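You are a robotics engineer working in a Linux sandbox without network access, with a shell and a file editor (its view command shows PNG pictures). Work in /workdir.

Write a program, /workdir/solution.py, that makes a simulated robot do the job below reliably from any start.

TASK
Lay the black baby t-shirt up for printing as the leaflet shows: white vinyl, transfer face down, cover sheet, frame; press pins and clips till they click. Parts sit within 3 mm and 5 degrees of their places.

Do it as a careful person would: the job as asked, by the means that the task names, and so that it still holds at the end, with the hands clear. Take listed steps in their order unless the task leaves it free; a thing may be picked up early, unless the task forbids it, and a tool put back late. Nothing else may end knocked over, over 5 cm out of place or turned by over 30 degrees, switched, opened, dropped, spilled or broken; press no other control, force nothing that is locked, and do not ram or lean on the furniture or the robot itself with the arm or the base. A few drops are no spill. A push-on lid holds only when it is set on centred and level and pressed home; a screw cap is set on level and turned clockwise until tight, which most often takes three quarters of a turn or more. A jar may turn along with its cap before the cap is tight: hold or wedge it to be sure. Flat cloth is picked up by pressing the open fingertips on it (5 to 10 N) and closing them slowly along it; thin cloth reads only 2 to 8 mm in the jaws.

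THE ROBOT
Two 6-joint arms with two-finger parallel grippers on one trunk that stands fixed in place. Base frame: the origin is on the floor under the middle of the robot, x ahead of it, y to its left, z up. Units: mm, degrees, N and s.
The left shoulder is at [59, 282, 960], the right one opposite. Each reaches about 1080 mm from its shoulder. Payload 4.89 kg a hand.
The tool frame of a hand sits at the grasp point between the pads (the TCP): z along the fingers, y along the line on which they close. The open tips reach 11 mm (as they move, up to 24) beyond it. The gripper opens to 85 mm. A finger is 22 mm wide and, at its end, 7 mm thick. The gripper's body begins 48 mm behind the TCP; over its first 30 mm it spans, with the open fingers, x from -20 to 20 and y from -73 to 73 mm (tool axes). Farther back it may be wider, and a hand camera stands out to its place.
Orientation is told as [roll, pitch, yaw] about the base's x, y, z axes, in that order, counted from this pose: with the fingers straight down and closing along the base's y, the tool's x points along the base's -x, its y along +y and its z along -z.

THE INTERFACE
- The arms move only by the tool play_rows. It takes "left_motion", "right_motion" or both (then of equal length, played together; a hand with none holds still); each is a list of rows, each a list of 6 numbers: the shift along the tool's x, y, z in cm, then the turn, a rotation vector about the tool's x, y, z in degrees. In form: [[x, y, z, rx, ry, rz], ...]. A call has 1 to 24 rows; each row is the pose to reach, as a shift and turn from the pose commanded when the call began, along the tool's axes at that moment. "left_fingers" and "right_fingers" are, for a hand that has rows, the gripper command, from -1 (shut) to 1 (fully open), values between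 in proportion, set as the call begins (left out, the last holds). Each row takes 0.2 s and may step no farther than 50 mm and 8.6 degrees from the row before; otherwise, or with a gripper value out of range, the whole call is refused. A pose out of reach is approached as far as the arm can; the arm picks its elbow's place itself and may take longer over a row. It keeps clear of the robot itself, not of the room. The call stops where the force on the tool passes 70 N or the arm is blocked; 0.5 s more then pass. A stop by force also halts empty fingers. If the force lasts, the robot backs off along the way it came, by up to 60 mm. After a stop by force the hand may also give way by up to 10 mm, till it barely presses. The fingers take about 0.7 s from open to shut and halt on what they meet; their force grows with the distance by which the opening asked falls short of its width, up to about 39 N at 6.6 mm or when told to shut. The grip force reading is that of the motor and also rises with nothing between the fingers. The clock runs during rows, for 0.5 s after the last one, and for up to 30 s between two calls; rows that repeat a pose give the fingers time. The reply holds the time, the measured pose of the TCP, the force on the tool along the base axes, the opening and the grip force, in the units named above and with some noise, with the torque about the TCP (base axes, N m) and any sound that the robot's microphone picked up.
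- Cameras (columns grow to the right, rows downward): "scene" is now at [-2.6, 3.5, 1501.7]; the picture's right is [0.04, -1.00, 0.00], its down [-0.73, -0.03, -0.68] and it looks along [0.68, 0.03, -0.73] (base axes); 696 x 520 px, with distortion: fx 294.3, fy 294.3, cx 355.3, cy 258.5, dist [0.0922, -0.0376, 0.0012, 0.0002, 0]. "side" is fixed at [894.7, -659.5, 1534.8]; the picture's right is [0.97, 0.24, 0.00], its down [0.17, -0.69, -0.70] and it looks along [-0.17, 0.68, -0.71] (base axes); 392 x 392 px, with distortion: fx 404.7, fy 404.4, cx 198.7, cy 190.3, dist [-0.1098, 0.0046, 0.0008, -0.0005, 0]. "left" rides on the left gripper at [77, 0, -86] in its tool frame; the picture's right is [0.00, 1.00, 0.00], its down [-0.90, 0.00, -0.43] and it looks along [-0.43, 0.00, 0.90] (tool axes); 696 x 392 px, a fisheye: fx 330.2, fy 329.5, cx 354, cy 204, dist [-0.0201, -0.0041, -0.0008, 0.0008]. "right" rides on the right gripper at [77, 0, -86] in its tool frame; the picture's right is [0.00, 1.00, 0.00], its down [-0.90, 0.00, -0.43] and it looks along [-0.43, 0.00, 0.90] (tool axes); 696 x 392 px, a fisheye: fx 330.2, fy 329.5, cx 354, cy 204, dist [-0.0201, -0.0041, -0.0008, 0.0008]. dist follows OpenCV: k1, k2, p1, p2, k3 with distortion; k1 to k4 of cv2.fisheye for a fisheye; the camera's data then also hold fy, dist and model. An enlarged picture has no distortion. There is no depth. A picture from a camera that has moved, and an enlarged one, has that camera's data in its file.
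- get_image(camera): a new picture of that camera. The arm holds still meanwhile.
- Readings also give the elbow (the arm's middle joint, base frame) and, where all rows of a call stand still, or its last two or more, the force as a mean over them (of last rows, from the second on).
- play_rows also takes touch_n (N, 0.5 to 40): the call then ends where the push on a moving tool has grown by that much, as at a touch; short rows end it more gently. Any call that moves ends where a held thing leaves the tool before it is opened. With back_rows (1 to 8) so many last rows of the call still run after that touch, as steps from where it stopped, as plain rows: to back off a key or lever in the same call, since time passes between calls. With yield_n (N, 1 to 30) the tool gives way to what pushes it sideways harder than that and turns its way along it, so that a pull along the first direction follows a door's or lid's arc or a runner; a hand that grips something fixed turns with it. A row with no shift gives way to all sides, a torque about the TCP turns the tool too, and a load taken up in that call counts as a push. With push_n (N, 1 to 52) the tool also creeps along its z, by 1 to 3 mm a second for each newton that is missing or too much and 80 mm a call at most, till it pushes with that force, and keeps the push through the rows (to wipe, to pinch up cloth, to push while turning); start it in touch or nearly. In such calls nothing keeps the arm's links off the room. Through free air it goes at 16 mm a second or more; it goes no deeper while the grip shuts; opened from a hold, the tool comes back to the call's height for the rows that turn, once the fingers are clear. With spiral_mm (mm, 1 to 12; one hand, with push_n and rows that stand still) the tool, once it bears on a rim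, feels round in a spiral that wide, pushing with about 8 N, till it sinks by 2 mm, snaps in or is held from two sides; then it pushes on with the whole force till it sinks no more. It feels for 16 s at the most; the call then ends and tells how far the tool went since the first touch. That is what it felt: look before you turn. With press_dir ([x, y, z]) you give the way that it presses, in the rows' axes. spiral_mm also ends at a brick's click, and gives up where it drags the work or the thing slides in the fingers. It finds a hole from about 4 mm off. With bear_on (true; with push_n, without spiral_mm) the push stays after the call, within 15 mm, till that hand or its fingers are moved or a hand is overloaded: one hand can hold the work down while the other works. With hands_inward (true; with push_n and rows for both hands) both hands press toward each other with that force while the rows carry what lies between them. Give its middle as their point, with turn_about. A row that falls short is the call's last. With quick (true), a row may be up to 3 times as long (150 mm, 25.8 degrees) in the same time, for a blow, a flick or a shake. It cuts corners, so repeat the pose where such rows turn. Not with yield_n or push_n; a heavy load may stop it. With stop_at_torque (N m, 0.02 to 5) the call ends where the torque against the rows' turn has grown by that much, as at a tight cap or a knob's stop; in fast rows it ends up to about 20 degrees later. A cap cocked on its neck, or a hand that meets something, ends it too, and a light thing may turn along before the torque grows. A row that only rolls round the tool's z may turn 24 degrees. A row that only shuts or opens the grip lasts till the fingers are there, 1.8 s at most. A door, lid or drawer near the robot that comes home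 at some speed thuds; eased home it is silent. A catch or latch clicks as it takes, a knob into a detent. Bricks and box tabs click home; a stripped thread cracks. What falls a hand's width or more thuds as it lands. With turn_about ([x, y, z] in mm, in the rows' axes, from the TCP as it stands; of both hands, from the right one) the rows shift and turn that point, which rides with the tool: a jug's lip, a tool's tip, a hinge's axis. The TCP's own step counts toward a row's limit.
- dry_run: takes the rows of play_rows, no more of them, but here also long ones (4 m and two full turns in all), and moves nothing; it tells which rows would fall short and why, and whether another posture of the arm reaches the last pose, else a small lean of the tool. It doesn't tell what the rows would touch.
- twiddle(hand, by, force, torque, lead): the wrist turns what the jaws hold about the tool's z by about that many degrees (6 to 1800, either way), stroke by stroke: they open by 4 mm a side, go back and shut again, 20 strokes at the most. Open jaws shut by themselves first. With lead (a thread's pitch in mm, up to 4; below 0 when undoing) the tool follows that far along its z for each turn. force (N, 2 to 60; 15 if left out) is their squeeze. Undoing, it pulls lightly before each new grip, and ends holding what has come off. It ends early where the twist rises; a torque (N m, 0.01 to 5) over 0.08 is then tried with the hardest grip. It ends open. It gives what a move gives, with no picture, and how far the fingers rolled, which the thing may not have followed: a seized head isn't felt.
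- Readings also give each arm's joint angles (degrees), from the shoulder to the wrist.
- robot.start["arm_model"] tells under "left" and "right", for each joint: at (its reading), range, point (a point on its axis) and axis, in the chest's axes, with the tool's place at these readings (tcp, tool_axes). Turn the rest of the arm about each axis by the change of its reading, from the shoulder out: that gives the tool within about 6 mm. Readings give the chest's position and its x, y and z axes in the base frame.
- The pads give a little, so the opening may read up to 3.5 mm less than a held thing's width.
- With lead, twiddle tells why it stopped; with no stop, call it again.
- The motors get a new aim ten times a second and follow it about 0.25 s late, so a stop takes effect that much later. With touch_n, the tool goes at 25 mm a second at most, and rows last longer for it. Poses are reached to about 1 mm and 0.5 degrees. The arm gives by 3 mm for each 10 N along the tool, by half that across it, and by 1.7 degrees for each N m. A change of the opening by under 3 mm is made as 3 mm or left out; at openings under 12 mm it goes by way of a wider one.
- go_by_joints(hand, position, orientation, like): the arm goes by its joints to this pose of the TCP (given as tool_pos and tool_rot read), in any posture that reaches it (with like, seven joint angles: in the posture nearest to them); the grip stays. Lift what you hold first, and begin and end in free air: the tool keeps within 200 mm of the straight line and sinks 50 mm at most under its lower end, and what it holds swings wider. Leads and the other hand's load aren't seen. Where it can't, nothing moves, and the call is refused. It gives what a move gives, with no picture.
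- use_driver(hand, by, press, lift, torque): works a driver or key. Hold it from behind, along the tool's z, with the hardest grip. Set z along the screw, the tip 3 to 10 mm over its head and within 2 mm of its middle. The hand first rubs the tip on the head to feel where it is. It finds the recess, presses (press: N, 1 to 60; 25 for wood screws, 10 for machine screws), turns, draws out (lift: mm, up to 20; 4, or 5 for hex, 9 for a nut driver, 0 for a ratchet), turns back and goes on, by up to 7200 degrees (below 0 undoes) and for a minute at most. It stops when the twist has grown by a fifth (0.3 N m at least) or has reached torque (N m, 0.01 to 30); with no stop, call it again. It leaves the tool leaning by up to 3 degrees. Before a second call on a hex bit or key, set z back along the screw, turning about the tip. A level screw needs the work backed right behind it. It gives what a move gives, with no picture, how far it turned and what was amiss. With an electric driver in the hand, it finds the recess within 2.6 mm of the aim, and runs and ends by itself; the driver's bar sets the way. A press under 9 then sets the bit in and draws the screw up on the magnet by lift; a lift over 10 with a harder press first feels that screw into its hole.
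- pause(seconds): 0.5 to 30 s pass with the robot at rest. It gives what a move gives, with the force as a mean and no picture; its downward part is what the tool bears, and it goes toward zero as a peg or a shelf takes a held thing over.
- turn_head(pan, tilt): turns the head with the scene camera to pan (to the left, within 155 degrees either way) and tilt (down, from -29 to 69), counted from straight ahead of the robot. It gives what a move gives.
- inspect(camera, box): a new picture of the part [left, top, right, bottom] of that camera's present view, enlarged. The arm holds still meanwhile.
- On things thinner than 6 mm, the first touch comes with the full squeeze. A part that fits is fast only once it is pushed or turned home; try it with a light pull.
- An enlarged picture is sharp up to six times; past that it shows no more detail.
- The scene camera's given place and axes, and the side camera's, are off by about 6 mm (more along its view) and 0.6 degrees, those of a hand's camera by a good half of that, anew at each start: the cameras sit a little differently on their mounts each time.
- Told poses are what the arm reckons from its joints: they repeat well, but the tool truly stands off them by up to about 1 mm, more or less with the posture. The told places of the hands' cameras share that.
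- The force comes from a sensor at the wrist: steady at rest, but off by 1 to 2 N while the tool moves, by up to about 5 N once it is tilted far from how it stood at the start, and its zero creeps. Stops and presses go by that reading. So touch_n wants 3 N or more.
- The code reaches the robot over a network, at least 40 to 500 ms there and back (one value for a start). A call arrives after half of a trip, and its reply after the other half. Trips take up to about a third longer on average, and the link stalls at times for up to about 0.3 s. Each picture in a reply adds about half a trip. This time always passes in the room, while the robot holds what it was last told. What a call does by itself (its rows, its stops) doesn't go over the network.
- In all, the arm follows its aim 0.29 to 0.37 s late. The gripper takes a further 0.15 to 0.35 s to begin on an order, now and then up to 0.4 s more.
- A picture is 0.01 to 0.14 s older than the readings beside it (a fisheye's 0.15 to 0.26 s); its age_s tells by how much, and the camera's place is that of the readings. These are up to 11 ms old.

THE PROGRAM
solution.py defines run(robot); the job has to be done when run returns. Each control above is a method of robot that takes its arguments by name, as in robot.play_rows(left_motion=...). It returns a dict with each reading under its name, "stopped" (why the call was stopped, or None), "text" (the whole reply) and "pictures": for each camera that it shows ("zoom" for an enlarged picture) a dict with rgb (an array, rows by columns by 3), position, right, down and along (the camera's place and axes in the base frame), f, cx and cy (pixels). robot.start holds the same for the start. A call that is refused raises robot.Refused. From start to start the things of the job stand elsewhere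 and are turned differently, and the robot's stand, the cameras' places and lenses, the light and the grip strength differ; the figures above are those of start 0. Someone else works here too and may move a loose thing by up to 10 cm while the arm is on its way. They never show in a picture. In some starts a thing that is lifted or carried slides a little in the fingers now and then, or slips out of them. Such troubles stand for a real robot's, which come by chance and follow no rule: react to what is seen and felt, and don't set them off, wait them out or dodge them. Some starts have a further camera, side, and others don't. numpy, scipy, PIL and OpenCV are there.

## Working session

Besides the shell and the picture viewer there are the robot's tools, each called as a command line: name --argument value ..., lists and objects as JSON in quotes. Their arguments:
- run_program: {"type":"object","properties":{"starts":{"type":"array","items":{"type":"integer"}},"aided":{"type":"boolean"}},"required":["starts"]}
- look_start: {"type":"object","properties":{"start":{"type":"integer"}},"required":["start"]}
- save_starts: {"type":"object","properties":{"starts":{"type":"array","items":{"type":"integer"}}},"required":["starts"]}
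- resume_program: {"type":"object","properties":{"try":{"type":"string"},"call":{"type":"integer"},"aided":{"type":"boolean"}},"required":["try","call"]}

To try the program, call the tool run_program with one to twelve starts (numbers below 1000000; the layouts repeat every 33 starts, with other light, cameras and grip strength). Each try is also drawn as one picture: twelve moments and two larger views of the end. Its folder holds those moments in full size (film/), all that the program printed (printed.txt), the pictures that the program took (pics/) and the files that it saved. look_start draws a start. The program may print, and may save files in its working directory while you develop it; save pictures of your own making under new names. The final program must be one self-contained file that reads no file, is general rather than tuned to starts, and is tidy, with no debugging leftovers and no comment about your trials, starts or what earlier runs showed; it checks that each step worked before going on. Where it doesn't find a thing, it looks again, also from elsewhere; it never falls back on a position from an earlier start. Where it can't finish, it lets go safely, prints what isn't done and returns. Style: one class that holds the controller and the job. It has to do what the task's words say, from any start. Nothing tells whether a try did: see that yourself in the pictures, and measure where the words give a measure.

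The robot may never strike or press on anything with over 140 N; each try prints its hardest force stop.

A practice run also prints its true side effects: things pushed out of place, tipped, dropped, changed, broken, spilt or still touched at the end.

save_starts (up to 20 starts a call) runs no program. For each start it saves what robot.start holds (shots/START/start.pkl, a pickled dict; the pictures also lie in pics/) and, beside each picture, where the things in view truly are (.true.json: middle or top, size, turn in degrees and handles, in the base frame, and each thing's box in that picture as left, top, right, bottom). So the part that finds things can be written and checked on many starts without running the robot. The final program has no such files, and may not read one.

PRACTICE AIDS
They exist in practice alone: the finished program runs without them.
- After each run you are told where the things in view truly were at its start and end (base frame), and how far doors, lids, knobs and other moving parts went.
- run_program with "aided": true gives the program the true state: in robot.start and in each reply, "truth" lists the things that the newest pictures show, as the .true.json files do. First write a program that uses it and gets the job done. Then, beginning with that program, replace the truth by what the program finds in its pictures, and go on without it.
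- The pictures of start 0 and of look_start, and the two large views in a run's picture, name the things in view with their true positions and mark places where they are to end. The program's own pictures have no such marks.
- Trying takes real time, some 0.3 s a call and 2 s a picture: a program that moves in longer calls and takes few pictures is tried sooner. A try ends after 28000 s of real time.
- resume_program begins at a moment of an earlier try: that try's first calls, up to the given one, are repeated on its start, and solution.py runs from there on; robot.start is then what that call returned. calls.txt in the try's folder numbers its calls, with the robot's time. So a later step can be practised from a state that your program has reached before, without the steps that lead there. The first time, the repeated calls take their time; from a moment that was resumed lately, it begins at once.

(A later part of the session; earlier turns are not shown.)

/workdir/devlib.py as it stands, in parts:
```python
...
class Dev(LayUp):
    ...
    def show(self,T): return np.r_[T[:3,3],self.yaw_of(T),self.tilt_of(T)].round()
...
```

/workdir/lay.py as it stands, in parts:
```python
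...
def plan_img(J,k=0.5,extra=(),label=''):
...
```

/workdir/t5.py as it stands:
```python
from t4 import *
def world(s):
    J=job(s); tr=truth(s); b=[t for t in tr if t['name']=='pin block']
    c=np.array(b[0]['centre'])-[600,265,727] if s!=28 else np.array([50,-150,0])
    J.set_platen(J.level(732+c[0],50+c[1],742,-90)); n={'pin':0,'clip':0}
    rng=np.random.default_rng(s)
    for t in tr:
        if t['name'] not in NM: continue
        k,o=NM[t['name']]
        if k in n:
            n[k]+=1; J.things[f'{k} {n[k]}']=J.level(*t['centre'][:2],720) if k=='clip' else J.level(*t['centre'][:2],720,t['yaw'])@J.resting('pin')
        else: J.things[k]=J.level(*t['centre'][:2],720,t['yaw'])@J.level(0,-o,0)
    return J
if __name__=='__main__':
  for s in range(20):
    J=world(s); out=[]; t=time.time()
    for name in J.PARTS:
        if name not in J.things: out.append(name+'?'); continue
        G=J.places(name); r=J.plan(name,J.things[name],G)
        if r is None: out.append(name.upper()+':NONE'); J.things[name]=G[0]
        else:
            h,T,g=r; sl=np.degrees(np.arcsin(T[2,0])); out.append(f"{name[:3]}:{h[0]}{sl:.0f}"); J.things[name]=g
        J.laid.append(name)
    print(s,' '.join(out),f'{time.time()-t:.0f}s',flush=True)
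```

```bash
cd /workdir; sed -n 1,260p src/70_skills.py
```

```text
    # ------------------------------------------------------------------ measuring a part

    def corners(self, name, pose, margin):
        """Points round a thing, for a picture to take in."""
        signs = np.array(list(itertools.product((-1, 1), repeat=3)))
        return np.vstack([(signs * (row[12:15] + [margin, margin, 0])) @ row[:9].reshape(3, 3).T + row[9:12]
                          for row in self.shape(name, pose)])

    def loose(self, kind=None):
        """The parts that are still to be laid: all, or those of one kind."""
        return [name for name in self.PARTS if name not in self.laid and kind in (None, self.kind(name))]

    def restock(self):
        """Looks the table over, from other places if need be, till every loose part is found."""
        views, self.measured = [], None
        for _ in range(3):
            views = self.survey(views) + views
            missing = self.take_stock(views)
            self.say("stock", missing, {n: self.middle(n, p)[:2].round().tolist() for n, p in self.things.items() if n not in self.laid})
            if not missing or (self.laid and self.kind(self.loose()[0]) not in map(self.kind, missing)):
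                return

    def locate(self, name):
        """Measures a loose part from close by and, if it doesn't lie plainly on the table, from several sides."""
        if name == self.measured:
            return
        views, flat, near = [], name in self.FLAT, self.middle(name, self.things[name])
        plain = near[2] < self.table[2, 3] + (2 if flat else 10) and not (flat and name in dict(self.failed))
        for _ in range(4):
            span = (115 if flat else 40) + 35 * (not plain or len(views) > 0)
            views.append(self.look(self.patch(self.level(*near), (-span, span, -span, span)),
                                   distance=260.0 if flat else 220.0, unlike=views))
            pose = None
            if plain:
                pose = self.spot_flat(name, views[-1:], near) if flat else self.spot_plain(name, views[-1], near, span)
            if pose is None and len(views) > 1:
                pose = self.seek_flat(name, views, near) if flat else self.seek_small(name, views, near, 130)
            if pose is not None:
                break
        else:
            raise self.Astray(f"the {name} is not where it was")
        if self.posture(name, pose) == "clip on its side":
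            views = [self.look(self.corners(name, pose, 25), distance=220.0, along=pose[:3, 2])]
            pose = self.fit(views, name, pose, [2, 2, 0.3, 0.02, 0.02, 4], (3.5, 2, 1.2, 1), self.screens(name))[0]
            sunk = -self.gaps(self.carried(pose[None], self.filling(name)), self.clutter(name)).min()
            pose = self.raised(self.footed(views, pose), np.clip(sunk + 0.6, 0, 3))
        self.things[name], self.measured = pose, name
        self.spy(name)

    def borne_out(self, view, name, pose, screens):
        """The share of a flat part's edges that a picture bears out, along its less certain axis."""
        own, pixels, normals, strength = self.trace(view, name, pose, 1.5, screens)
        at, depth = self.project(view, self.apply(pose, own))
        agree = (np.abs(np.sum((at - pixels) * normals, axis=1)) * depth / view["f"] < 0.7) & (strength > 0.3)
        moved = [np.abs(np.sum((self.project(view, self.apply(pose, own + axis))[0] - at) * normals, axis=1))
                 for axis in np.eye(3)[:2]]
        return min(agree[group].sum() / max(group.sum(), 10) for group in (moved[0] > moved[1], moved[0] <= moved[1]))

    def remeasure(self, name, hand):
        """Measures a resting part with the hand that is over it, unless other things hide it."""
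        kind, pose, screens = self.kind(name), self.things[name], self.screens(name)
        view = self.picture(hand, self.corners(name, pose, 8))
        eye = self.camera(view)[:3, 3]
        if kind in self.ROUND:
            edges = self.apply(pose, self.outline(name, self.apply(np.linalg.inv(pose), eye))[:, :3])
            if np.mean(self.sample(view, edges[None])[1] & ~self.screened(eye, edges, screens)) < 0.55:
                self.say("remeasure", name, "hidden")
                return
        if kind == "pin":
            fitted, share = self.fit_pin(view, pose, screens)
            # The more a pin is seen from its end, the less the picture tells of its place lengthwise.
            axis, sight = pose[:3, 2], eye - self.middle(name, pose)
            unsure = (fitted[:3, 3] - pose[:3, 3]) @ axis * (sight @ axis) ** 2 / (sight @ sight)
            pose = self.shifted(fitted, -unsure * axis * (1, 1, 0))
        elif kind == "clip":
            turn = 4 if self.posture(name, pose) == "clip on its side" else 0.02
            pose, share = self.fit([view], name, pose, [3, 3, 0.3, 0.02, 0.02, turn], (3.5, 2, 1.2, 1), screens)
        else:
            screens = screens if self.tilt_of(pose) < 1 else self.furniture
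            pose = self.fit([view], name, pose, [3, 3, 0.7, 0.05, 0.05, 1.5], (3.5, 2, 1.2, 1), screens)[0]
            share = self.borne_out(view, name, pose, screens)
        self.say("remeasure", name, round(share, 2), self.twist(np.linalg.inv(self.things[name]) @ pose))
        if share < 0.22:
            raise self.Setback(f"the {name} is not where it was")
        self.things[name] = pose

    def check_hold(self, view=None):
        """Checks that the held part still sits in the fingers and, if it is flat, measures how."""
        name, hand = self.held["name"], self.held["hand"]
        tool = self.tool(hand)
        if abs(self.opening(hand) - self.held["width"]) > 1.5:
            raise self.Setback(f"the {name} has shifted in the fingers")
        if name not in self.FLAT:
            return
        view = view or self.picture(hand, self.corners(name, tool @ self.held["pose"], 8))
        pose, share, doubt = None, 0.3, [2, 0.3 + self.held["width"] / 12, 2, 2.5, 4, 1]
        for slide, swing in ((0, 0), (5, 0), (10, 0), (2, 8), (2, -8), (8, 8), (8, -8)):
            guess = self.raised(tool @ self.pose(turn=(0, swing, 0)) @ self.held["pose"], -slide)
            fitted = self.fit([view], name, guess, doubt, (7, 4, 2, 1.2, 1), axes=tool)
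            if fitted[1] > share + 0.03 * (pose is not None):
                pose, share = fitted
            if share > 0.85:
                break
        if pose is None:
            raise self.Setback(f"the {name} is not in the fingers as it should be")
        self.say("hold", round(share, 2), self.twist(np.linalg.inv(tool @ self.held["pose"]) @ pose))
        self.held["pose"] = np.linalg.inv(tool) @ pose
        self.spy()

    def sight_platen(self, hand, view, screens):
        """The platen's pose as one picture shows it."""
        doubt = [1, 1, 0.5, 0.02, 0.02, 0.3]
        pose, share = self.fit([view], "platen", self.platen[hand], doubt, (2.5, 1.5, 1), screens)
        self.say("platen", round(share, 2), self.twist(np.linalg.inv(self.platen[hand]) @ pose))
        return pose if share > 0.4 else self.platen[hand]

    # ------------------------------------------------------------------ taking and carrying

    def come_over(self, name, hold):
        """Brings a hand down to just over its hold on a resting thing; returns that hold's pose."""
        self.travel(hold.hand, self.raised(self.things[name] @ hold.grip, self.HOVER), hold.opening)
        self.remeasure(name, hold.hand)
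        tool = self.things[name] @ hold.grip
        over = self.shifted(tool, 26 * self.things[name][:3, 2]) if name in self.FLAT else self.raised(tool, 26)
        if self.line(hold.hand, over) or self.settle(hold.hand, over):
            raise self.Setback(f"the hand was stopped over the {name}")
        return tool

    def pick(self, name, move):
        """Grips a resting part and lifts it."""
        hold, hand, kind = move.hold, move.hold.hand, self.kind(name)
        tool = self.come_over(name, hold)
        pose = self.things[name]
        slack = (self.tip_reach(hold.opening) - self.tip_reach(hold.width)) * tool[2, 2]
        touched = self.feel(hand, self.raised(tool, -3.5 - slack if kind == "pin" else 0.0))
        self.say("down", touched is not None, self.tool(hand)[:3, 3] - tool[:3, 3], self.force(hand))
        if touched and self.tool(hand)[2, 3] > tool[2, 3] + {"pin": 2.5, "clip": 4.0}.get(kind, 6.0):
            raise self.Setback(f"the fingers met something over the {name}")
        if kind == "pin":
            pose = self.raised(pose, self.tool(hand)[2, 3] - tool[2, 3] + 0.8 + slack)
            if slack > 1:
                self.rows(hand, [self.raised(self.tool(hand), slack + 0.5)] * 2)
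        self.set_fingers(hand, self.squeeze(hold))
        self.say("width", self.state[hand + "_width"], self.state[hand + "_grip_force"], self.force(hand))
        held = np.linalg.inv(self.tool(hand)) @ pose
        held[1, 3] = np.linalg.inv(hold.grip)[1, 3]
        if not self.gripping(hold):
            self.set_fingers(hand, hold.opening)
            raise self.Setback(f"the fingers missed the {name}")
        self.held = dict(name=name, hand=hand, pose=held, hold=hold, width=self.opening(hand),
                         origin=self.shifted(self.things.pop(name), move.out))
        start = self.tool(hand)
        if np.any(move.out):
            self.line(hand, self.raised(start, 3), step=2.0)
            self.line(hand, self.shifted(start, move.out + (0, 0, 3)), step=3.0)
        start = self.shifted(start, move.out)
        self.line(hand, self.raised(start, 14), step=4.0)
        self.line(hand, self.raised(start, self.LOW_LIFT if kind == "clip" else self.lifts(name)[-1][2]))
        self.say("lifted", self.opening(hand), self.force(hand), self.state[hand + "_wrist_torque"])
        self.check_hold()

    @staticmethod
    def squeeze(hold):
        """The opening to ask for: shut, but less hard on a pin's round ends."""
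        return hold.width - 5 if hold.width > 40 else 0.0

    def gripping(self, hold):
        """Whether the fingers' opening fits a hold."""
        least = hold.width - 3.5 if self.squeeze(hold) else max(0.35 * hold.width, hold.width - 7)
        return least < self.opening(hold.hand) < hold.width + 3

    def carry_pose(self, pose):
        """The tool pose that puts the held part at a pose."""
        return pose @ np.linalg.inv(self.held["pose"])

    def skim(self, goal):
        """Carries a clip toward a tool pose low over the table, lest it fall far, and rises where it has to."""
        hand, start = self.held["hand"], self.tool(self.held["hand"])
        opening, load = self.opening(hand), self.load(self.held["name"], self.held["pose"])
        bulk = (opening, self.clutter(), load)
        path = self.blend(start, self.raised(goal, start[2, 3] - goal[2, 3]))
        gaps = self.room(hand, [start, *path], *bulk)
        for count in range(np.cumprod(gaps[1:] > np.minimum(gaps[:-1], 12)).sum(), 0, -3):
            climb = self.blend(path[count - 1], self.raised(path[count - 1], goal[2, 3] - start[2, 3]))
            if self.room(hand, climb, *bulk).min() > 9 and self.route(hand, climb[-1], goal, opening, load) is not None:
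                if self.follow(hand, np.concatenate([path[:count], climb[:1]])) or self.follow(hand, climb):
                    raise self.Setback(f"the {hand} hand was stopped on its way")
                return
        self.rise(hand, self.HOVER - self.LOW_LIFT)

    def bring(self, goal):
        """Carries the held thing to over its goal."""
        name, hand = self.held["name"], self.held["hand"]
        over = self.raised(self.carry_pose(goal), self.carry_height(name, goal))
        if self.kind(name) == "clip":
            self.skim(over)
        self.travel(hand, over)

    def let_go(self):
        """Opens the fingers and lifts the hand off."""
        held, self.held = self.held, None
        hand = held["hand"]
        self.things[held["name"]] = self.tool(hand) @ held["pose"]
        self.set_fingers(hand, held["hold"].opening)
        self.rise(hand, self.HOVER)

    def set_down(self, goal, check=True):
        """Puts the held thing on the table."""
        name, hand = self.held["name"], self.held["hand"]
        self.bring(goal)
        if check:
            self.check_hold()
        tool = self.carry_pose(goal)
        self.line(hand, self.raised(tool, 24))
        self.feel(hand, self.raised(tool, -4))
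        self.say("set down", self.tool(hand)[:3, 3] - tool[:3, 3])
        self.let_go()
        self.things[name] = goal

    def drag(self, name, move):
        """Presses the fingertips on a thing and draws it along the table."""
        hand, shift = move.hold.hand, move.goal[:3, 3] - self.things[name][:3, 3]
        tool = self.come_over(name, move.hold)
        zero = self.force(hand)[2]
        if not self.feel(hand, self.raised(tool, -5)) or self.tool(hand)[2, 3] > tool[2, 3] + 3:
            raise self.Setback(f"the fingertips did not land on the {name}")
        for _ in range(6):
            missing = 10 - (self.force(hand)[2] - zero)
            if missing < 2:
                break
            self.rows(hand, [self.raised(self.tool(hand), -0.3 * missing)] * 2)
        self.say("drag", self.tool(hand)[2, 3] - tool[2, 3], self.force(hand))
        self.line(hand, self.shifted(self.tool(hand), shift), step=4.0)
        self.say("dragged", self.force(hand))
        self.things[name] = self.shifted(self.things[name], shift)
        self.rise(hand, self.HOVER)

    # ------------------------------------------------------------------ laying and pressing home

    def reckoned(self, hand, pose):
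        """A pose on the platen as one arm reckons it."""
        return self.platen[hand] @ np.linalg.inv(self.things["platen"]) @ pose

    def aim_flat(self, place, height):
        """Measures the held flat part against the platen; returns the tool pose for a height over a place."""
        name, hand = self.held["name"], self.held["hand"]
        pose = self.tool(hand) @ self.held["pose"]
        both = np.vstack([self.corners(name, pose, 5), self.corners("platen", self.platen[hand], 0)])
        view = self.picture(hand, both)
        self.check_hold(view)
        platen = self.sight_platen(hand, view, np.vstack([self.clutter("platen"), self.shape(name, pose)]))
        return self.carry_pose(self.raised(platen @ place, height))

    def lay_flat(self, goal):
        """Lowers the held flat part to its place on the platen."""
        name, hand = self.held["name"], self.held["hand"]
        place = np.linalg.inv(self.things["platen"]) @ goal
        entry = self.PIN_TOP + 4 - place[2, 3]
        self.bring(self.platen[hand] @ place)
```

```bash
cd /workdir; sed -n 260,500p src/70_skills.py; cat t21.py t19.py
```

```text
        self.bring(self.platen[hand] @ place)
        if name == "pad":
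            # Squeezed, the pad's near edge stands out farther than its corner marks allow.
            entry, place = 9.0, place @ self.level(0, -2.2, 0)
        self.line(hand, self.aim_flat(place, entry + 8), step=6.0)
        tool = self.aim_flat(place, 0.0)
        self.line(hand, self.raised(tool, entry), step=6.0)
        self.settle(hand, self.raised(tool, entry), 0.4)
        self.feel(hand, self.raised(tool, -6), 4.0, 1.2)
        for _ in range(4):
            self.say("laid", self.twist(np.linalg.inv(self.platen[hand] @ place) @ self.tool(hand) @ self.held["pose"]), self.force(hand))
            if self.tool(hand)[2, 3] < tool[2, 3] + 4.5:
                break
            if not self.wiggle(hand, self.raised(tool, -6), 8.0):
                self.feel(hand, self.raised(tool, -6), 4.0, 1.2)
        else:
            self.rise(hand, 58 - self.tool(hand)[2, 3] + tool[2, 3] - place[2, 3])
            raise self.Setback(f"the {name} does not go down")
        self.let_go()
        goal = self.reckoned(hand, goal)
        views = [self.picture(hand, self.corners(name, goal, 8))]
        views.append(self.look(self.corners(name, goal, 8), (hand,), 220.0, views))
        if not self.rests(views, name, goal):
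            raise self.Setback(f"the {name} does not lie in its place")
        self.things[name] = goal
        self.spy(name)

    def rests(self, views, name, place):
        """Whether pictures show a flat part lying in its place."""
        pose, share = self.fit(views, name, place, [2, 2, 3, 2, 2, 1], (4, 2, 1.2, 1))
        error = np.linalg.inv(place) @ pose
        highest = self.patch(error, self.FLAT[name]["plates"][0], 2)[:, 2].max()
        allowed = (3.0 if name == "pad" else 5.5) + 0.5 * sum(other == name for other, _ in self.failed)
        self.say("rests", round(share, 2), self.twist(error), round(highest, 1))
        in_place = np.linalg.norm(error[:2, 3]) < 2.5 and abs(self.yaw_of(error)) < 2.5
        return share > 0.45 and in_place and highest < allowed

    def press(self, hand, seat, rim):
        """Presses ever harder toward a height of the hand, but only lightly above the rim's; True at a click."""
        zero, self.heard = self.force(hand)[2], ""
        log = []  # dev
        if self.feel(hand, self.raised(self.tool(hand), seat - 4 - self.tool(hand)[2, 3]), 4.0, 1.0):
            for _ in range(24):
                push, height = self.force(hand)[2] - zero, self.tool(hand)[2, 3]
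                log.append(f"{push:.0f}@{height - seat:.1f}")  # dev
                if self.clicked() or push > (16 if height > rim else 50) or height < seat - 3.5:
                    break
                self.rows(hand, [self.raised(self.tool(hand), -depth) for depth in (1.0, 2.0, 2.0)])
        self.say("   push", *log)
        return self.clicked()

    def clicked(self):
        """Whether the microphone has picked up a click since the press began."""
        return re.search(r"heard:.*(snap|click)", self.heard) is not None

    def insert(self, tool, entry):
        """Feels for the place of the held pin or clip, home at this tool pose, and presses; True at a click."""
        name, hand = self.held["name"], self.held["hand"]
        rim = tool[2, 3] + entry - 2.5
        stopped = self.line(hand, self.raised(tool, entry + 22))
        stopped = stopped or self.feel(hand, self.raised(tool, entry + 3), step=3.0)
        for aside in () if stopped else self.SEARCH:
            over = self.shifted(tool, (*aside, entry + 3))
            self.line(hand, over)
            self.settle(hand, over, 0.4)
            clicked = self.press(hand, tool[2, 3], rim)
            if clicked or self.tool(hand)[2, 3] < rim:
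                return clicked
            self.line(hand, over)
        self.rise(hand, self.HOVER - entry)
        raise self.Setback(f"the {name} does not find its place")

    def push_home(self, goal):
        """Sets the held pin into its hole or clip onto its post, where it may also drop, and presses till it clicks."""
        name, hand = self.held["name"], self.held["hand"]
        entry = self.PIN_STUB if self.kind(name) == "pin" else self.POST_TOP - self.CLIP_SEAT
        place = self.reckoned(hand, goal)
        try:
            self.bring(place)
            self.check_hold()
            clicked = self.insert(self.carry_pose(place), entry)
            self.say("pushed", clicked, self.twist(np.linalg.inv(place) @ self.tool(hand) @ self.held["pose"]), self.opening(hand))
            self.ease_off(hand)
            self.let_go()
        except self.Setback:
            if self.held or np.linalg.norm((self.middle(name, self.things[name]) - goal[:3, 3])[:2]) > 25:
                raise
            clicked = False
            self.rise(hand, self.HOVER)
        self.things[name] = goal
        if not clicked and not self.press_on_top(name, entry):
            raise self.Setback(f"the {name} did not click")

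    def press_on_top(self, name, entry):
        """Presses the shut fingertips on a pin or clip that should stand in its place; True if it is home."""
        top = self.ROUND[self.kind(name)][-1][0]
        tips = [self.Hold(0.0, None, self.level(0, 0, 0, yaw) @ self.tool_pose((0, 3.7, top), 0), 0.0, 0.0)
                for yaw in range(0, 360, 20)]
        for hold in self.holds(name, tips, self.things[name], self.clutter(name), self.lifts(name))[:1]:
            hand = hold.hand
            tool = self.reckoned(hand, self.things[name]) @ hold.grip
            self.travel(hand, self.raised(tool, self.HOVER), 0.0)
            self.line(hand, self.raised(tool, 18))
            self.settle(hand, self.raised(tool, 18))
            zero = self.force(hand)[2]
            home = self.press(hand, tool[2, 3], tool[2, 3] + entry - 2.5)
            self.say("on top", home, self.force(hand)[2] - zero, self.tool(hand)[2, 3] - tool[2, 3])
            home |= self.force(hand)[2] - zero > 45 and abs(self.tool(hand)[2, 3] - tool[2, 3]) < 2.5
            self.rise(hand, self.HOVER)
            return home
        return False

    def ease_off(self, hand, left=3.0):
        """Takes back a downward push."""
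        for _ in range(6):
            push = self.force(hand)[2] - left
            if push < 1:
                return
            self.rows(hand, [self.raised(self.tool(hand), 0.3 * push)] * 2)

    # ------------------------------------------------------------------ the job

    def choose(self, kind):
        """Of the loose parts of a kind, the one that is easiest to lay."""
        names = [name for name in self.loose(kind) if name in self.things]
        if not names:
            raise self.Astray(f"the {self.loose(kind)[0]} was not found")
        return min(names, key=lambda name: min([move.hold.cost for move in self.plan_lay(
            name, self.things[name], self.clutter(name))], default=np.inf)) if len(names) > 1 else names[0]

    def carry_out(self, name, move):
        """Makes a planned move, and notes its hold if it goes wrong."""
        self.measured = None
        self.say("MOVE", name, move.how, move.hold.hand, "lean", np.degrees(np.arcsin((self.things[name] @ move.hold.grip)[2, 0])).round(), "w", move.hold.width, "out", move.out, "from", self.show(self.things[name]), "goal", self.show(move.goal))
        try:
            if move.how == "drag":
                self.drag(name, move)
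                return
            self.pick(name, move)
            if move.how == "shift":
                self.set_down(move.goal)
                return
            (self.lay_flat if name in self.FLAT else self.push_home)(move.goal)
            self.laid.append(name)
        except self.Setback:
            self.failed.append((name, move.hold))
            self.upset = name
            raise

    def advance(self, kind):
        """Makes one move toward laying a part of a kind, or keeps a clip from being hemmed in by it."""
        for name in self.hemmed_in() if kind in ("pad", "shirt") else ():
            self.locate(name)
            move = self.passable(name, self.plan_shift(name, self.things[name], self.clutter(name)))
            if move:
                self.carry_out(name, move)
                return
        name = self.choose(kind)
        self.locate(name)
        thing, move = self.next_move(name)
        if thing != name:
            self.locate(thing)
            thing, move = self.next_move(name)
        if move is None:
            raise self.Astray(f"no way was found to take the {name}")
        self.carry_out(thing, move)

    def clear_hands(self):
        """Puts back whatever is held, or else down where it is, and lifts both hands clear of the table."""
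        with contextlib.suppress(self.Setback):
            if self.held:
                self.set_down(self.held["origin"], check=False)
        with contextlib.suppress(self.Setback):
            if self.held:
                self.feel(self.held["hand"], self.raised(self.tool(self.held["hand"]), -150), step=4.0)
                self.let_go()
        for hand in self.HANDS if self.table is not None else ():
            low = self.table[2, 3] + 95 - self.tool(hand)[2, 3]
            with contextlib.suppress(self.Setback):
                if low > 0:
                    self.rise(hand, low)

    def review(self):
        """Looks whether every clip sits on its post, and counts those that don't as loose again."""
        doubtful, views = [name for name in self.PARTS if self.kind(name) == "clip"], []
        while doubtful and len(views) < 3:
            points = np.vstack([self.corners(name, self.things[name], 8) for name in doubtful])
            views.append(self.look(points, unlike=views))
            for name in list(doubtful):
                place, doubt = self.things[name], [2, 2, 0.3, 0.02, 0.02, 0.02]
                pose, share = self.fit(views[-1:], name, place, doubt, (3.5, 2, 1.2, 1), self.screens(name))
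                self.say("review", name, round(share, 2), pose[:3, 3] - place[:3, 3])
                if share > 0.4 and np.linalg.norm(pose[:2, 3] - place[:2, 3]) < 3:
                    doubtful.remove(name)
        self.laid = [name for name in self.laid if name not in doubtful]
        if doubtful:
            raise self.Astray(f"the {doubtful[0]} is not on its post")

    def lay_up(self):
        """Lays all parts in their order; after a setback it looks again and tries anew."""
        setbacks = collections.Counter()
        for _ in range(120):
            self.checkpoint(None)
            upset, self.upset = self.upset, None
            try:
                if self.lost_track:
                    self.restock()
                    self.lost_track = False
                elif upset:
                    self.locate(upset)
                elif self.loose():
                    self.advance(self.kind(self.loose()[0]))
                else:
                    self.review()
                    return
            except self.Setback as setback:
                self.say("SETBACK", setback)
                self.clear_hands()
                self.lost_track |= isinstance(setback, self.Astray)
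                setbacks[len(self.laid)] += 2 if self.lost_track else 1
                if setbacks[len(self.laid)] > 10:
                    raise
                print(f"Looking again, since {setback}.")
        raise self.Setback("it took too many moves")

    def work(self):
        """Does the job or tells what is left of it, and takes the hands away."""
        try:
            self.find_workplace()
            self.lay_up()
            print("The shirt is laid up; pins and clips have clicked home.")
        except Exception as trouble:
            print(f"Not done: {', '.join(self.loose()) or 'the last look'} ({type(trouble).__name__}: {trouble}).")
        self.clear_hands()
        for hand in self.HANDS:
            with contextlib.suppress(self.Setback):
                self.park(hand)
from t20 import *
J=world(26); rest={h:J.tool_pose((420,400*J.SIDE[h],1040),0) for h in J.HANDS}; J.tool=lambda h:rest[h]
for n in ('pad','pin 1','pin 2'): J.things[n]=J.places(n)[0]; J.laid.append(n)
name='shirt'; pose=J.things[name]; print(show(pose), J.table[:3,3])
for label,pt in dict(now=(-42,-36,12),edge=(-50,-44,12),edge2=(-50,0,12),sleeve=(-73,0,2.5),rim=(-59,-53,2.5)).items():
    G=[J.Hold(0,None,J.level(*pt[:2],0,yaw)@J.upright_grip(pt[2],0,0,lean),0.0,0.0) for yaw in range(0,360,5) for lean in range(-66,67,3)]
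    print(label,J.apply(pose,pt).round()); why(J,name,pose,G,J.lifts(name)[:3])
    T=pose@np.array([g.grip for g in G]); l=J.links('left',T); g=np.minimum(J.reach('left',T)-5,J.gaps(l,J.furniture).min(1)-6); i=g.argmax()
    per=np.array([J.gaps(l[i],J.furniture[k:k+1]) for k in range(len(J.furniture))]); k,b=np.unravel_index(per.argmin(),per.shape); print('     solid',k,'ball',b,l[i,b].round(),g[i].round())
# coverage of takes for one small part, anywhere along the table's edges
from lay import *
kind=sys.argv[1]; rng=np.random.default_rng(int(sys.argv[2])); N=int(sys.argv[3]); bad=[]; tight=0
t=time.time()
for i in range(N):
    J=job(0); px,py=rng.choice([732,782]),rng.choice([-100,-50,0,50,100]); J.set_platen(J.level(px,py,742,-90))
    J.things['block']=J.table@J.level(-240,215,0,-90); J.things['pad']=J.places('pad')[0]; J.laid=['pad']
    if kind=='clip':
        for n in J.FLAT: J.things[n]=J.places(n)[0]
        J.laid=list(J.FLAT)
    name=kind+' 1'
    while True:
        zone=sys.argv[4] if len(sys.argv)>4 else 'wall'
        x,y={'wall':(rng.uniform(-290,120),rng.uniform(285,340)),'any':(rng.uniform(-295,160),rng.uniform(-340,340)),'block':(rng.uniform(-295,-180),rng.uniform(130,300))}[zone]
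        yaw=rng.uniform(-180,180); pose=J.table@J.level(x,y,0,yaw)@J.resting(kind)
        balls=J.carried(pose[None],J.filling(name,5))
        if J.gaps(balls,np.vstack([J.furniture,J.clutter()])).min()>2 and np.abs(balls[0,:,1]-J.table[1,3]).max()<347: break
    J.things[name]=pose
    for m in J.MARGINS:
        J.margin=m; holds,out=J.takes(name,pose,J.clutter(name),True)
        if holds: break
        tight+=1
    else: bad.append((px,py,round(x),round(y),round(yaw),out is None))
print(kind,len(bad),'of',N,'tight',tight-2*len(bad),round(time.time()-t),'s'); print(' '.join(str(tuple(int(v) for v in b)) for b in sorted(bad,key=lambda b:b[3])[:40]))
```

```bash
cd /workdir; cat t20.py lay.py t6.py; ls shots | tr '\n' ' '; ls runs | tail -15; ls runs/036_start26 runs/036_start26/film; cat d3.py
```

```text
from lay import *
def why(J,name,pose,grips,shifts):
    rows=[]
    for hand in J.HANDS:
        for op in {g.opening for g in grips}:
            G=[g for g in grips if g.opening==op]; T0=pose@np.array([g.grip for g in G]); comp=[]
            for sh in shifts:
                T=T0+J.pose(sh)-np.eye(4); b=J.carried(T,J.gripper(op)); l=J.links(hand,T); bulky=J.gripper(op)[:,3]>5
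                comp.append([J.reach(hand,T)-5,J.gaps(b,J.furniture).min(1)-2,J.gaps(l,J.furniture).min(1)-6,(l[...,2]-l[...,3]).min(1)-790,(b[:,bulky,2]-b[:,bulky,3]).min(1)-724,J.gaps(b,J.clutter(name)).min(1)])
            comp=np.min(comp,0)
            for i in np.argsort(-comp.min(0))[:1]: rows.append((comp[:,i].min(),hand,op,G[i].width,round(G[i].cost),comp[:,i].round(),T0[i][:3,2].round(2),T0[i][:3,0].round(2)))
    for r in sorted(rows,key=lambda r:-r[0])[:2]: print('    ',*r[1:])
if __name__=='__main__':
  for px,py,x,y,yaw in [(732,-100,2,324,27),(782,-100,27,327,-63),(732,0,12,329,154),(782,0,-32,334,12),(782,-50,4,335,-8),(732,100,-116,339,-9),(732,-100,-158,339,165),(732,0,100,287,28),(782,100,89,300,84)]:
    J=job(0); J.set_platen(J.level(px,py,742,-90)); pose=J.table@J.level(x,y,0,yaw)@J.resting('pin'); print(px,py,x,y,yaw,' reach grip/furn link/furn link/top bulky clutter')
    why(J,'pin 1',pose,J.grips('pin',True),J.lifts('pin 1'))
from t5 import *
COL={'pad':(200,60,40),'shirt':(30,30,30),'vinyl':(130,170,220),'transfer':(240,240,240),'cover':(140,90,50),'frame':(20,60,200),'pin':(120,120,120),'clip':(255,0,0),'block':(200,150,60),'platen':(90,90,100)}
def plan_img(J,k=0.5,extra=(),label=''):
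    W,H=int(760*k),int(640*k); im=np.full((H,W,3),(225,200,160),np.uint8); c=J.table[:3,3]
    def px(p): return np.int32(np.c_[W/2-(p[:,1]-c[1])*k, H/2-(p[:,0]-c[0])*k]*16)
    def solid(r,col,fill=True):
        cs=(np.array(list(itertools.product((-1,1),repeat=3)))*r[12:15])@r[:9].reshape(3,3).T+r[9:12]
        h=cv2.convexHull(px(cs))
        if fill: cv2.fillConvexPoly(im,h,col,cv2.LINE_AA,4)
        else: cv2.polylines(im,[h],True,col,1,cv2.LINE_AA,4)
    for r in J.furniture: solid(r,(170,170,170))
    for n,p in J.things.items():
        for i,r in enumerate(J.shape(n,p)):
            kind=J.kind(n); tab=kind in J.FLAT and r[14]>8
            solid(r,(0,200,0) if tab else COL[kind])
    for n,p in extra:
        for r in J.shape(n,p): solid(r,(255,0,255),False)
    cv2.putText(im,label,(4,16),0,.55,(0,0,0),1,cv2.LINE_AA)
    return im
if __name__=='__main__':
    ims=[]
    for s in range(20):
        J=world(s); ims.append(plan_img(J,label=f'{s}: {J.table[0,3]-108:.0f},{J.table[1,3]:.0f}'))
    mont(ims,5)
from lay import *
def simulate(J,ims=None,label=''):
    out=[]; ok=True
    rest={h:J.tool_pose((420,400*J.SIDE[h],1040),0) for h in J.HANDS}; J.tool=lambda h:rest[h]
    def do(n,m,t):
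        T=J.things[n]@m.hold.grip; sl=np.degrees(np.arcsin(T[2,0]))
        if m.how!='lay' or m.hold.cost>18 or t>5: out.append(f"{n}:{m.how}:{m.hold.hand[0]}{sl:.0f}/w{m.hold.width:.0f}/c{m.hold.cost:.0f}"+(f"/out{np.linalg.norm(m.out):.0f}" if np.any(m.out) else '')+(f'({t:.0f}s)' if t>5 else ''))
        J.things[n]=m.goal
    for name in J.PARTS:
        if name in('pad','shirt'):
            for c in J.hemmed_in():
                m=J.passable(c,J.plan_shift(c,J.things[c],J.clutter(c))); out.append('hem')
                if m: do(c,m,0)
        for step in range(10):
            t=time.time(); n,m=J.next_move(name); t=time.time()-t
            if m is None:
                out.append(f'{name.upper()}:NONE'); ok=False
                if ims is not None: ims.append(plan_img(J,label=f'{label} {n} NONE'))
                J.things[name]=J.places(name)[0]; break
            do(n,m,t)
            if m.how=='lay': break
        else: out.append(name+':LOOP'); ok=False; J.things[name]=J.places(name)[0]
        J.laid.append(name)
    return ok,out
if __name__=='__main__':
    ims=[]
    for s in map(int,sys.argv[1:]):
        t=time.time(); ok,out=simulate(world(s),ims,str(s)); print(s,'OK' if ok else 'FAIL',' '.join(out),f'{time.time()-t:.0f}s',flush=True)
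    if ims: mont(ims[:25],5,out=f'v/p{sys.argv[1]}.png')
0 1 10 11 12 13 14 15 16 17 18 19 2 20 21 22 23 24 25 26 27 28 29 3 30 31 4 5 6 7 8 9 035_start84
035_start85
035_start99
036_start20
036_start21
036_start22
036_start23
036_start24
036_start25
036_start26
036_start27
036_start28
036_start29
036_start30
036_start31
runs/036_start26:
calls.txt
film
film.png
pics
printed.txt
solution.py

runs/036_start26/film:
00_0s.png
01_31s.png
02_62s.png
03_90s.png
04_121s.png
05_166s.png
06_197s.png
07_255s.png
08_314s.png
09_398s.png
10_517s.png
11_629s.png
def run(robot):
    J=Dev(robot)
    try:
        if CK: J.restore(CK)
        else: J.find_workplace()
        J.lay_up()
        for h in J.HANDS: J.park(h)
    except SystemExit: pass
    except Exception as e:
        J.say(traceback.format_exc()); print('ERR',repr(e))
    finally:
        J.dump(); print('laid',len(J.laid),'cpu',round(time.process_time()),'wall',round(time.time()-J.t0))
```

View /workdir/runs/036_start26/film.png

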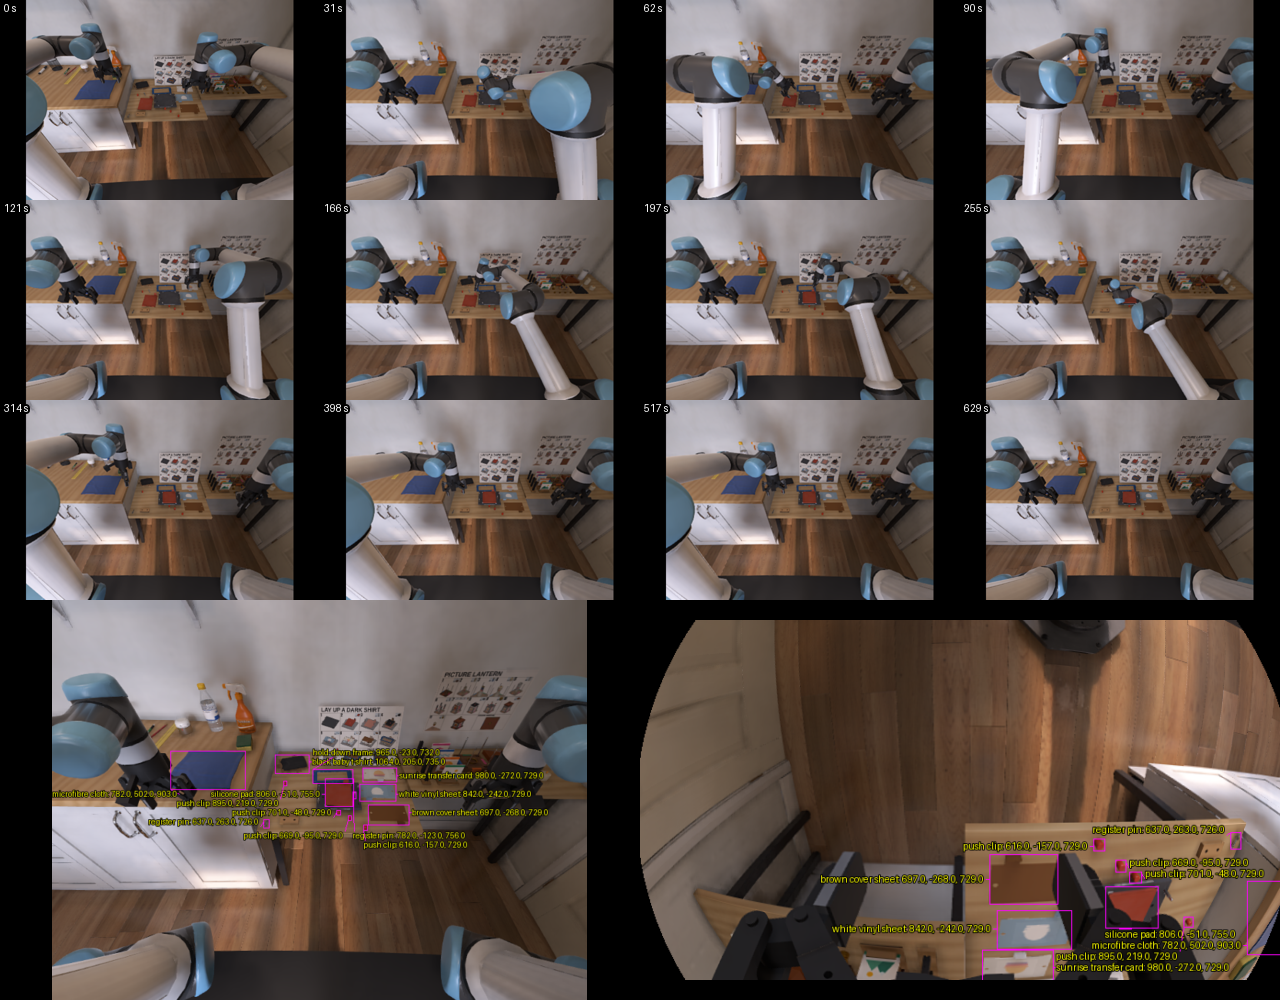

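```bash
cd /workdir; cat runs/036_start26/printed.txt; ls shots/26 shots/26/pics; cat devlib.py
```

```text
Looking again, since no way was found to take the pin 2.
Looking again, since no way was found to take the pin 2.
Looking again, since no way was found to take the pin 2.
Looking again, since no way was found to take the pin 2.
Looking again, since no way was found to take the pin 2.
Not done: pin 2, shirt, vinyl, transfer, cover, frame, clip 1, clip 2, clip 3, clip 4 (Astray: no way was found to take the pin 2).
shots/26:
pics
start.pkl

shots/26/pics:
000_left.json
000_left.png
000_left.true.json
000_right.json
000_right.png
000_right.true.json
000_scene.json
000_scene.png
000_scene.true.json
000_side.json
000_side.png
000_side.true.json

import pickle, time, traceback
np.set_printoptions(suppress=True, precision=2, linewidth=250)
CK=None; STOP=None
class Dev(LayUp):
    def __init__(self, robot):
        if 'left' not in robot.start.get('pictures',{}) or 'right' not in robot.start['pictures']:
            robot.start['pictures']={h:dict(f=330.2,cx=354,cy=204) for h in self.HANDS}
        super().__init__(robot); self.cks={}; self.log=[]; self.truth=[]; self.ncall=0; self.t0=time.time()
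        plain=robot.inspect
        def inspect(**k):
            r=plain(**k); self.truth=r.get('truth') or []; return r
        robot.inspect=inspect
    def say(self,*a): print(f"[{self.ncall} t={self.state['time']:.0f}]",*a,flush=True,file=open('log.txt','a'))
    def note(self, r):
        self.ncall+=1
        known=('time','left_','right_','chest','head pan','left joints','right joints','hardest press')
        extra=[l for l in r['text'].split('\n') if not l.startswith(known) and 'changed by as much as was asked' not in l]
        super().note(r)
        if extra: self.say('   >>',' | '.join(extra)[:300], self.state['left_width'], self.state['right_width'])
        return r
    def enlarged(self, camera, box):
        keep={}
        def grab(rgb): keep['rgb']=rgb; return LayUp.tones(rgb)
        self.tones=grab
        v=super().enlarged(camera, box); self.ncall+=1
        v['n']=self.ncall; v['jpg']=cv2.imencode('.png',keep['rgb'])[1]
        self.log.append({**{k:x for k,x in v.items() if k not in('tones','fingers')},'tag':[f.name for f in traceback.extract_stack()][-6:-1],'things':dict(self.things),'laid':list(self.laid),'held':{k:(tuple(x) if k=='hold' else x) for k,x in self.held.items()} if self.held else None,
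            'tool':None if camera=='scene' else self.tool(camera),'opening':None if camera=='scene' else self.opening(camera),'lens_error':dict(self.lens_error),'truth':self.truth})
        return v
    def dump(self):
        pickle.dump(dict(views=self.log,lens_error=self.lens_error,platen=self.platen,table=self.table,wood=self.wood,things=self.things,laid=self.laid,cks=self.cks),open('log.pkl','wb'))
    def centre(self,name,pose):
        k=self.kind(name)
        if k in self.ROUND: return self.middle(name,pose)
        o={'pad':24.5,'shirt':28.5,'frame':0}.get(k,-10)
        return self.apply(pose,(0,o,max(t[5] for t in self.FLAT[k]['tabs'])/2))
    def spy(self,name=None):
        pose=self.things[name] if name else self.tool(self.held['hand'])@self.held['pose']
        name=name or self.held['name']; c=self.centre(name,pose)
        ts=[t for t in self.truth if self.NM.get(t['name'])==self.kind(name)]
        if ts:
            t=min(ts,key=lambda t:np.linalg.norm(t['centre']-c))
            self.say('      true-model',name,(t['centre']-c).round(1),'tilt',t['tilt'],round(self.tilt_of(pose)),'yaw',t['yaw'],round(self.yaw_of(pose)))
    def show(self,T): return np.r_[T[:3,3],self.yaw_of(T),self.tilt_of(T)].round()
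    NM={'silicone pad':'pad','black baby t-shirt':'shirt','white vinyl sheet':'vinyl','sunrise transfer card':'transfer','brown cover sheet':'cover','hold-down frame':'frame','pin block':'block','register pin':'pin','push clip':'clip'}
    KEYS=('lenses','lens_error','wood','platen','things','laid')
    def checkpoint(self,tag):
        import copy
        tag=f'c{len(self.cks)}'
        if STOP and STOP(self): raise SystemExit
        self.cks[tag]=(self.state['time'],copy.deepcopy({k:getattr(self,k) for k in self.KEYS})); self.say('==',tag,len(self.laid))
    def restore(self,blob):
        import base64
        for k,v in pickle.loads(base64.b64decode(blob)).items(): setattr(self,k,v)
        self.set_platen(self.things['platen']); self.lost_track=len(self.things)<2
```

```bash
cd /workdir; export OMP_NUM_THREADS=1 OPENBLAS_NUM_THREADS=1; ls runs/036_start26/pics | head -60 | tr '\n' ' '; cat > t22.py <<'E'
from t20 import *
J=world(26); im=plan_img(J,k=1.2,label='26'); cv2.imwrite('v/l26.png',im[...,::-1])
for n,p in J.things.items(): print(n,show(p))
E
python3 t22.py; python3 t21.py
```

```text
000_left.json 000_left.png 000_right.json 000_right.png 000_scene.json 000_scene.png 000_side.json 000_side.png 007_zoom.json 007_zoom.png 011_zoom.json 011_zoom.png 014_zoom.json 014_zoom.png 016_zoom.json 016_zoom.png 019_zoom.json 019_zoom.png 023_zoom.json 023_zoom.png 025_zoom.json 025_zoom.png 028_zoom.json 028_zoom.png 035_zoom.json 035_zoom.png 037_zoom.json 037_zoom.png 040_zoom.json 040_zoom.png 043_zoom.json 043_zoom.png 045_zoom.json 045_zoom.png 048_zoom.json 048_zoom.png 050_zoom.json 050_zoom.png 053_zoom.json 053_zoom.png 055_zoom.json 055_zoom.png 058_zoom.json 058_zoom.png 065_zoom.json 065_zoom.png 067_zoom.json 067_zoom.png 070_zoom.json 070_zoom.png 076_zoom.json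 076_zoom.png 083_zoom.json 083_zoom.png 090_zoom.json 090_zoom.png 092_zoom.json 092_zoom.png 094_zoom.json 094_zoom.png platen [782. -50. 742. -90.   0.]
pad [755.59 132.14 720.   -95.     0.  ]
shirt [1071.86  177.6   720.     16.      0.  ]
vinyl [ 851.99 -242.35  720.    -92.      0.  ]
transfer [ 990.   -272.17  720.    -91.      0.  ]
cover [ 707. -268.  720.  -90.    0.]
frame [965. -23. 720. -87.   0.]
pin 1 [613.95 267.06 727.89 -10.    95.1 ]
pin 2 [ 930.38  160.52  727.89 -156.     95.1 ]
clip 1 [895. 219. 720.   0.   0.]
clip 2 [ 616. -157.  720.    0.    0.]
clip 3 [669. -95. 720.   0.   0.]
clip 4 [701. -48. 720.   0.   0.]
block [650. 165. 720. -90.   0.]
[1071.86  177.6   720.     16.      0.  ] [890. -50. 720.]
now [1041.  131.  732.]
     left 0.0 0.0 0 [  1.  55. -18.  39.  34.  27.] [ 0.59  0.23 -0.78] [-0.73 -0.28 -0.63]
     right 0.0 0.0 0 [-47.  51. 120. -35.  -1.   1.] [ 0.69  0.42 -0.59] [-0.5  -0.3  -0.81]
     solid 0 ball 9 [558. 247. 831.  62.] -13.0
edge [1036.  122.  732.]
     left 0.0 0.0 0 [  2.  55. -11.  39.  34.  25.] [ 0.59  0.23 -0.78] [-0.73 -0.28 -0.63]
     right 0.0 0.0 0 [-38.  52. 125. -35.  -1.   1.] [ 0.69  0.42 -0.59] [-0.5  -0.3  -0.81]
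     solid 0 ball 9 [562. 241. 868.  62.] -7.0
edge2 [1024.  164.  732.]
     left 0.0 0.0 0 [ 2. 67. -9. 41. 37. 42.] [ 0.51  0.37 -0.78] [0.63 0.46 0.63]
     right 0.0 0.0 0 [-48.  78. 141. -35.  -1.   6.] [ 0.69  0.42 -0.59] [-0.5  -0.3  -0.81]
     solid 0 ball 11 [651. 259. 950.  62.] -9.0
sleeve [1002.  157.  722.]
     left 0.0 0.0 0 [ 9. 75.  3. 31. 24. 12.] [ 0.47  0.41 -0.78] [-0.59 -0.51 -0.63]
     right 0.0 0.0 0 [-30.  85. 147. -30.  -4.  -0.] [ 0.63  0.46 -0.63] [-0.51 -0.37 -0.78]
     solid 0 ball 11 [643. 246. 956.  62.] 3.0
rim [1030.  110.  722.]
     left 0.0 0.0 0 [ 3. 52. -9. 30. 27. 21.] [ 0.59  0.23 -0.78] [0.73 0.28 0.63]
     right 0.0 0.0 0 [-30.  50. 126. -31.  -4.  -3.] [ 0.67  0.4  -0.63] [-0.54 -0.32 -0.78]
     solid 0 ball 9 [561. 236. 880.  62.] -5.0
```

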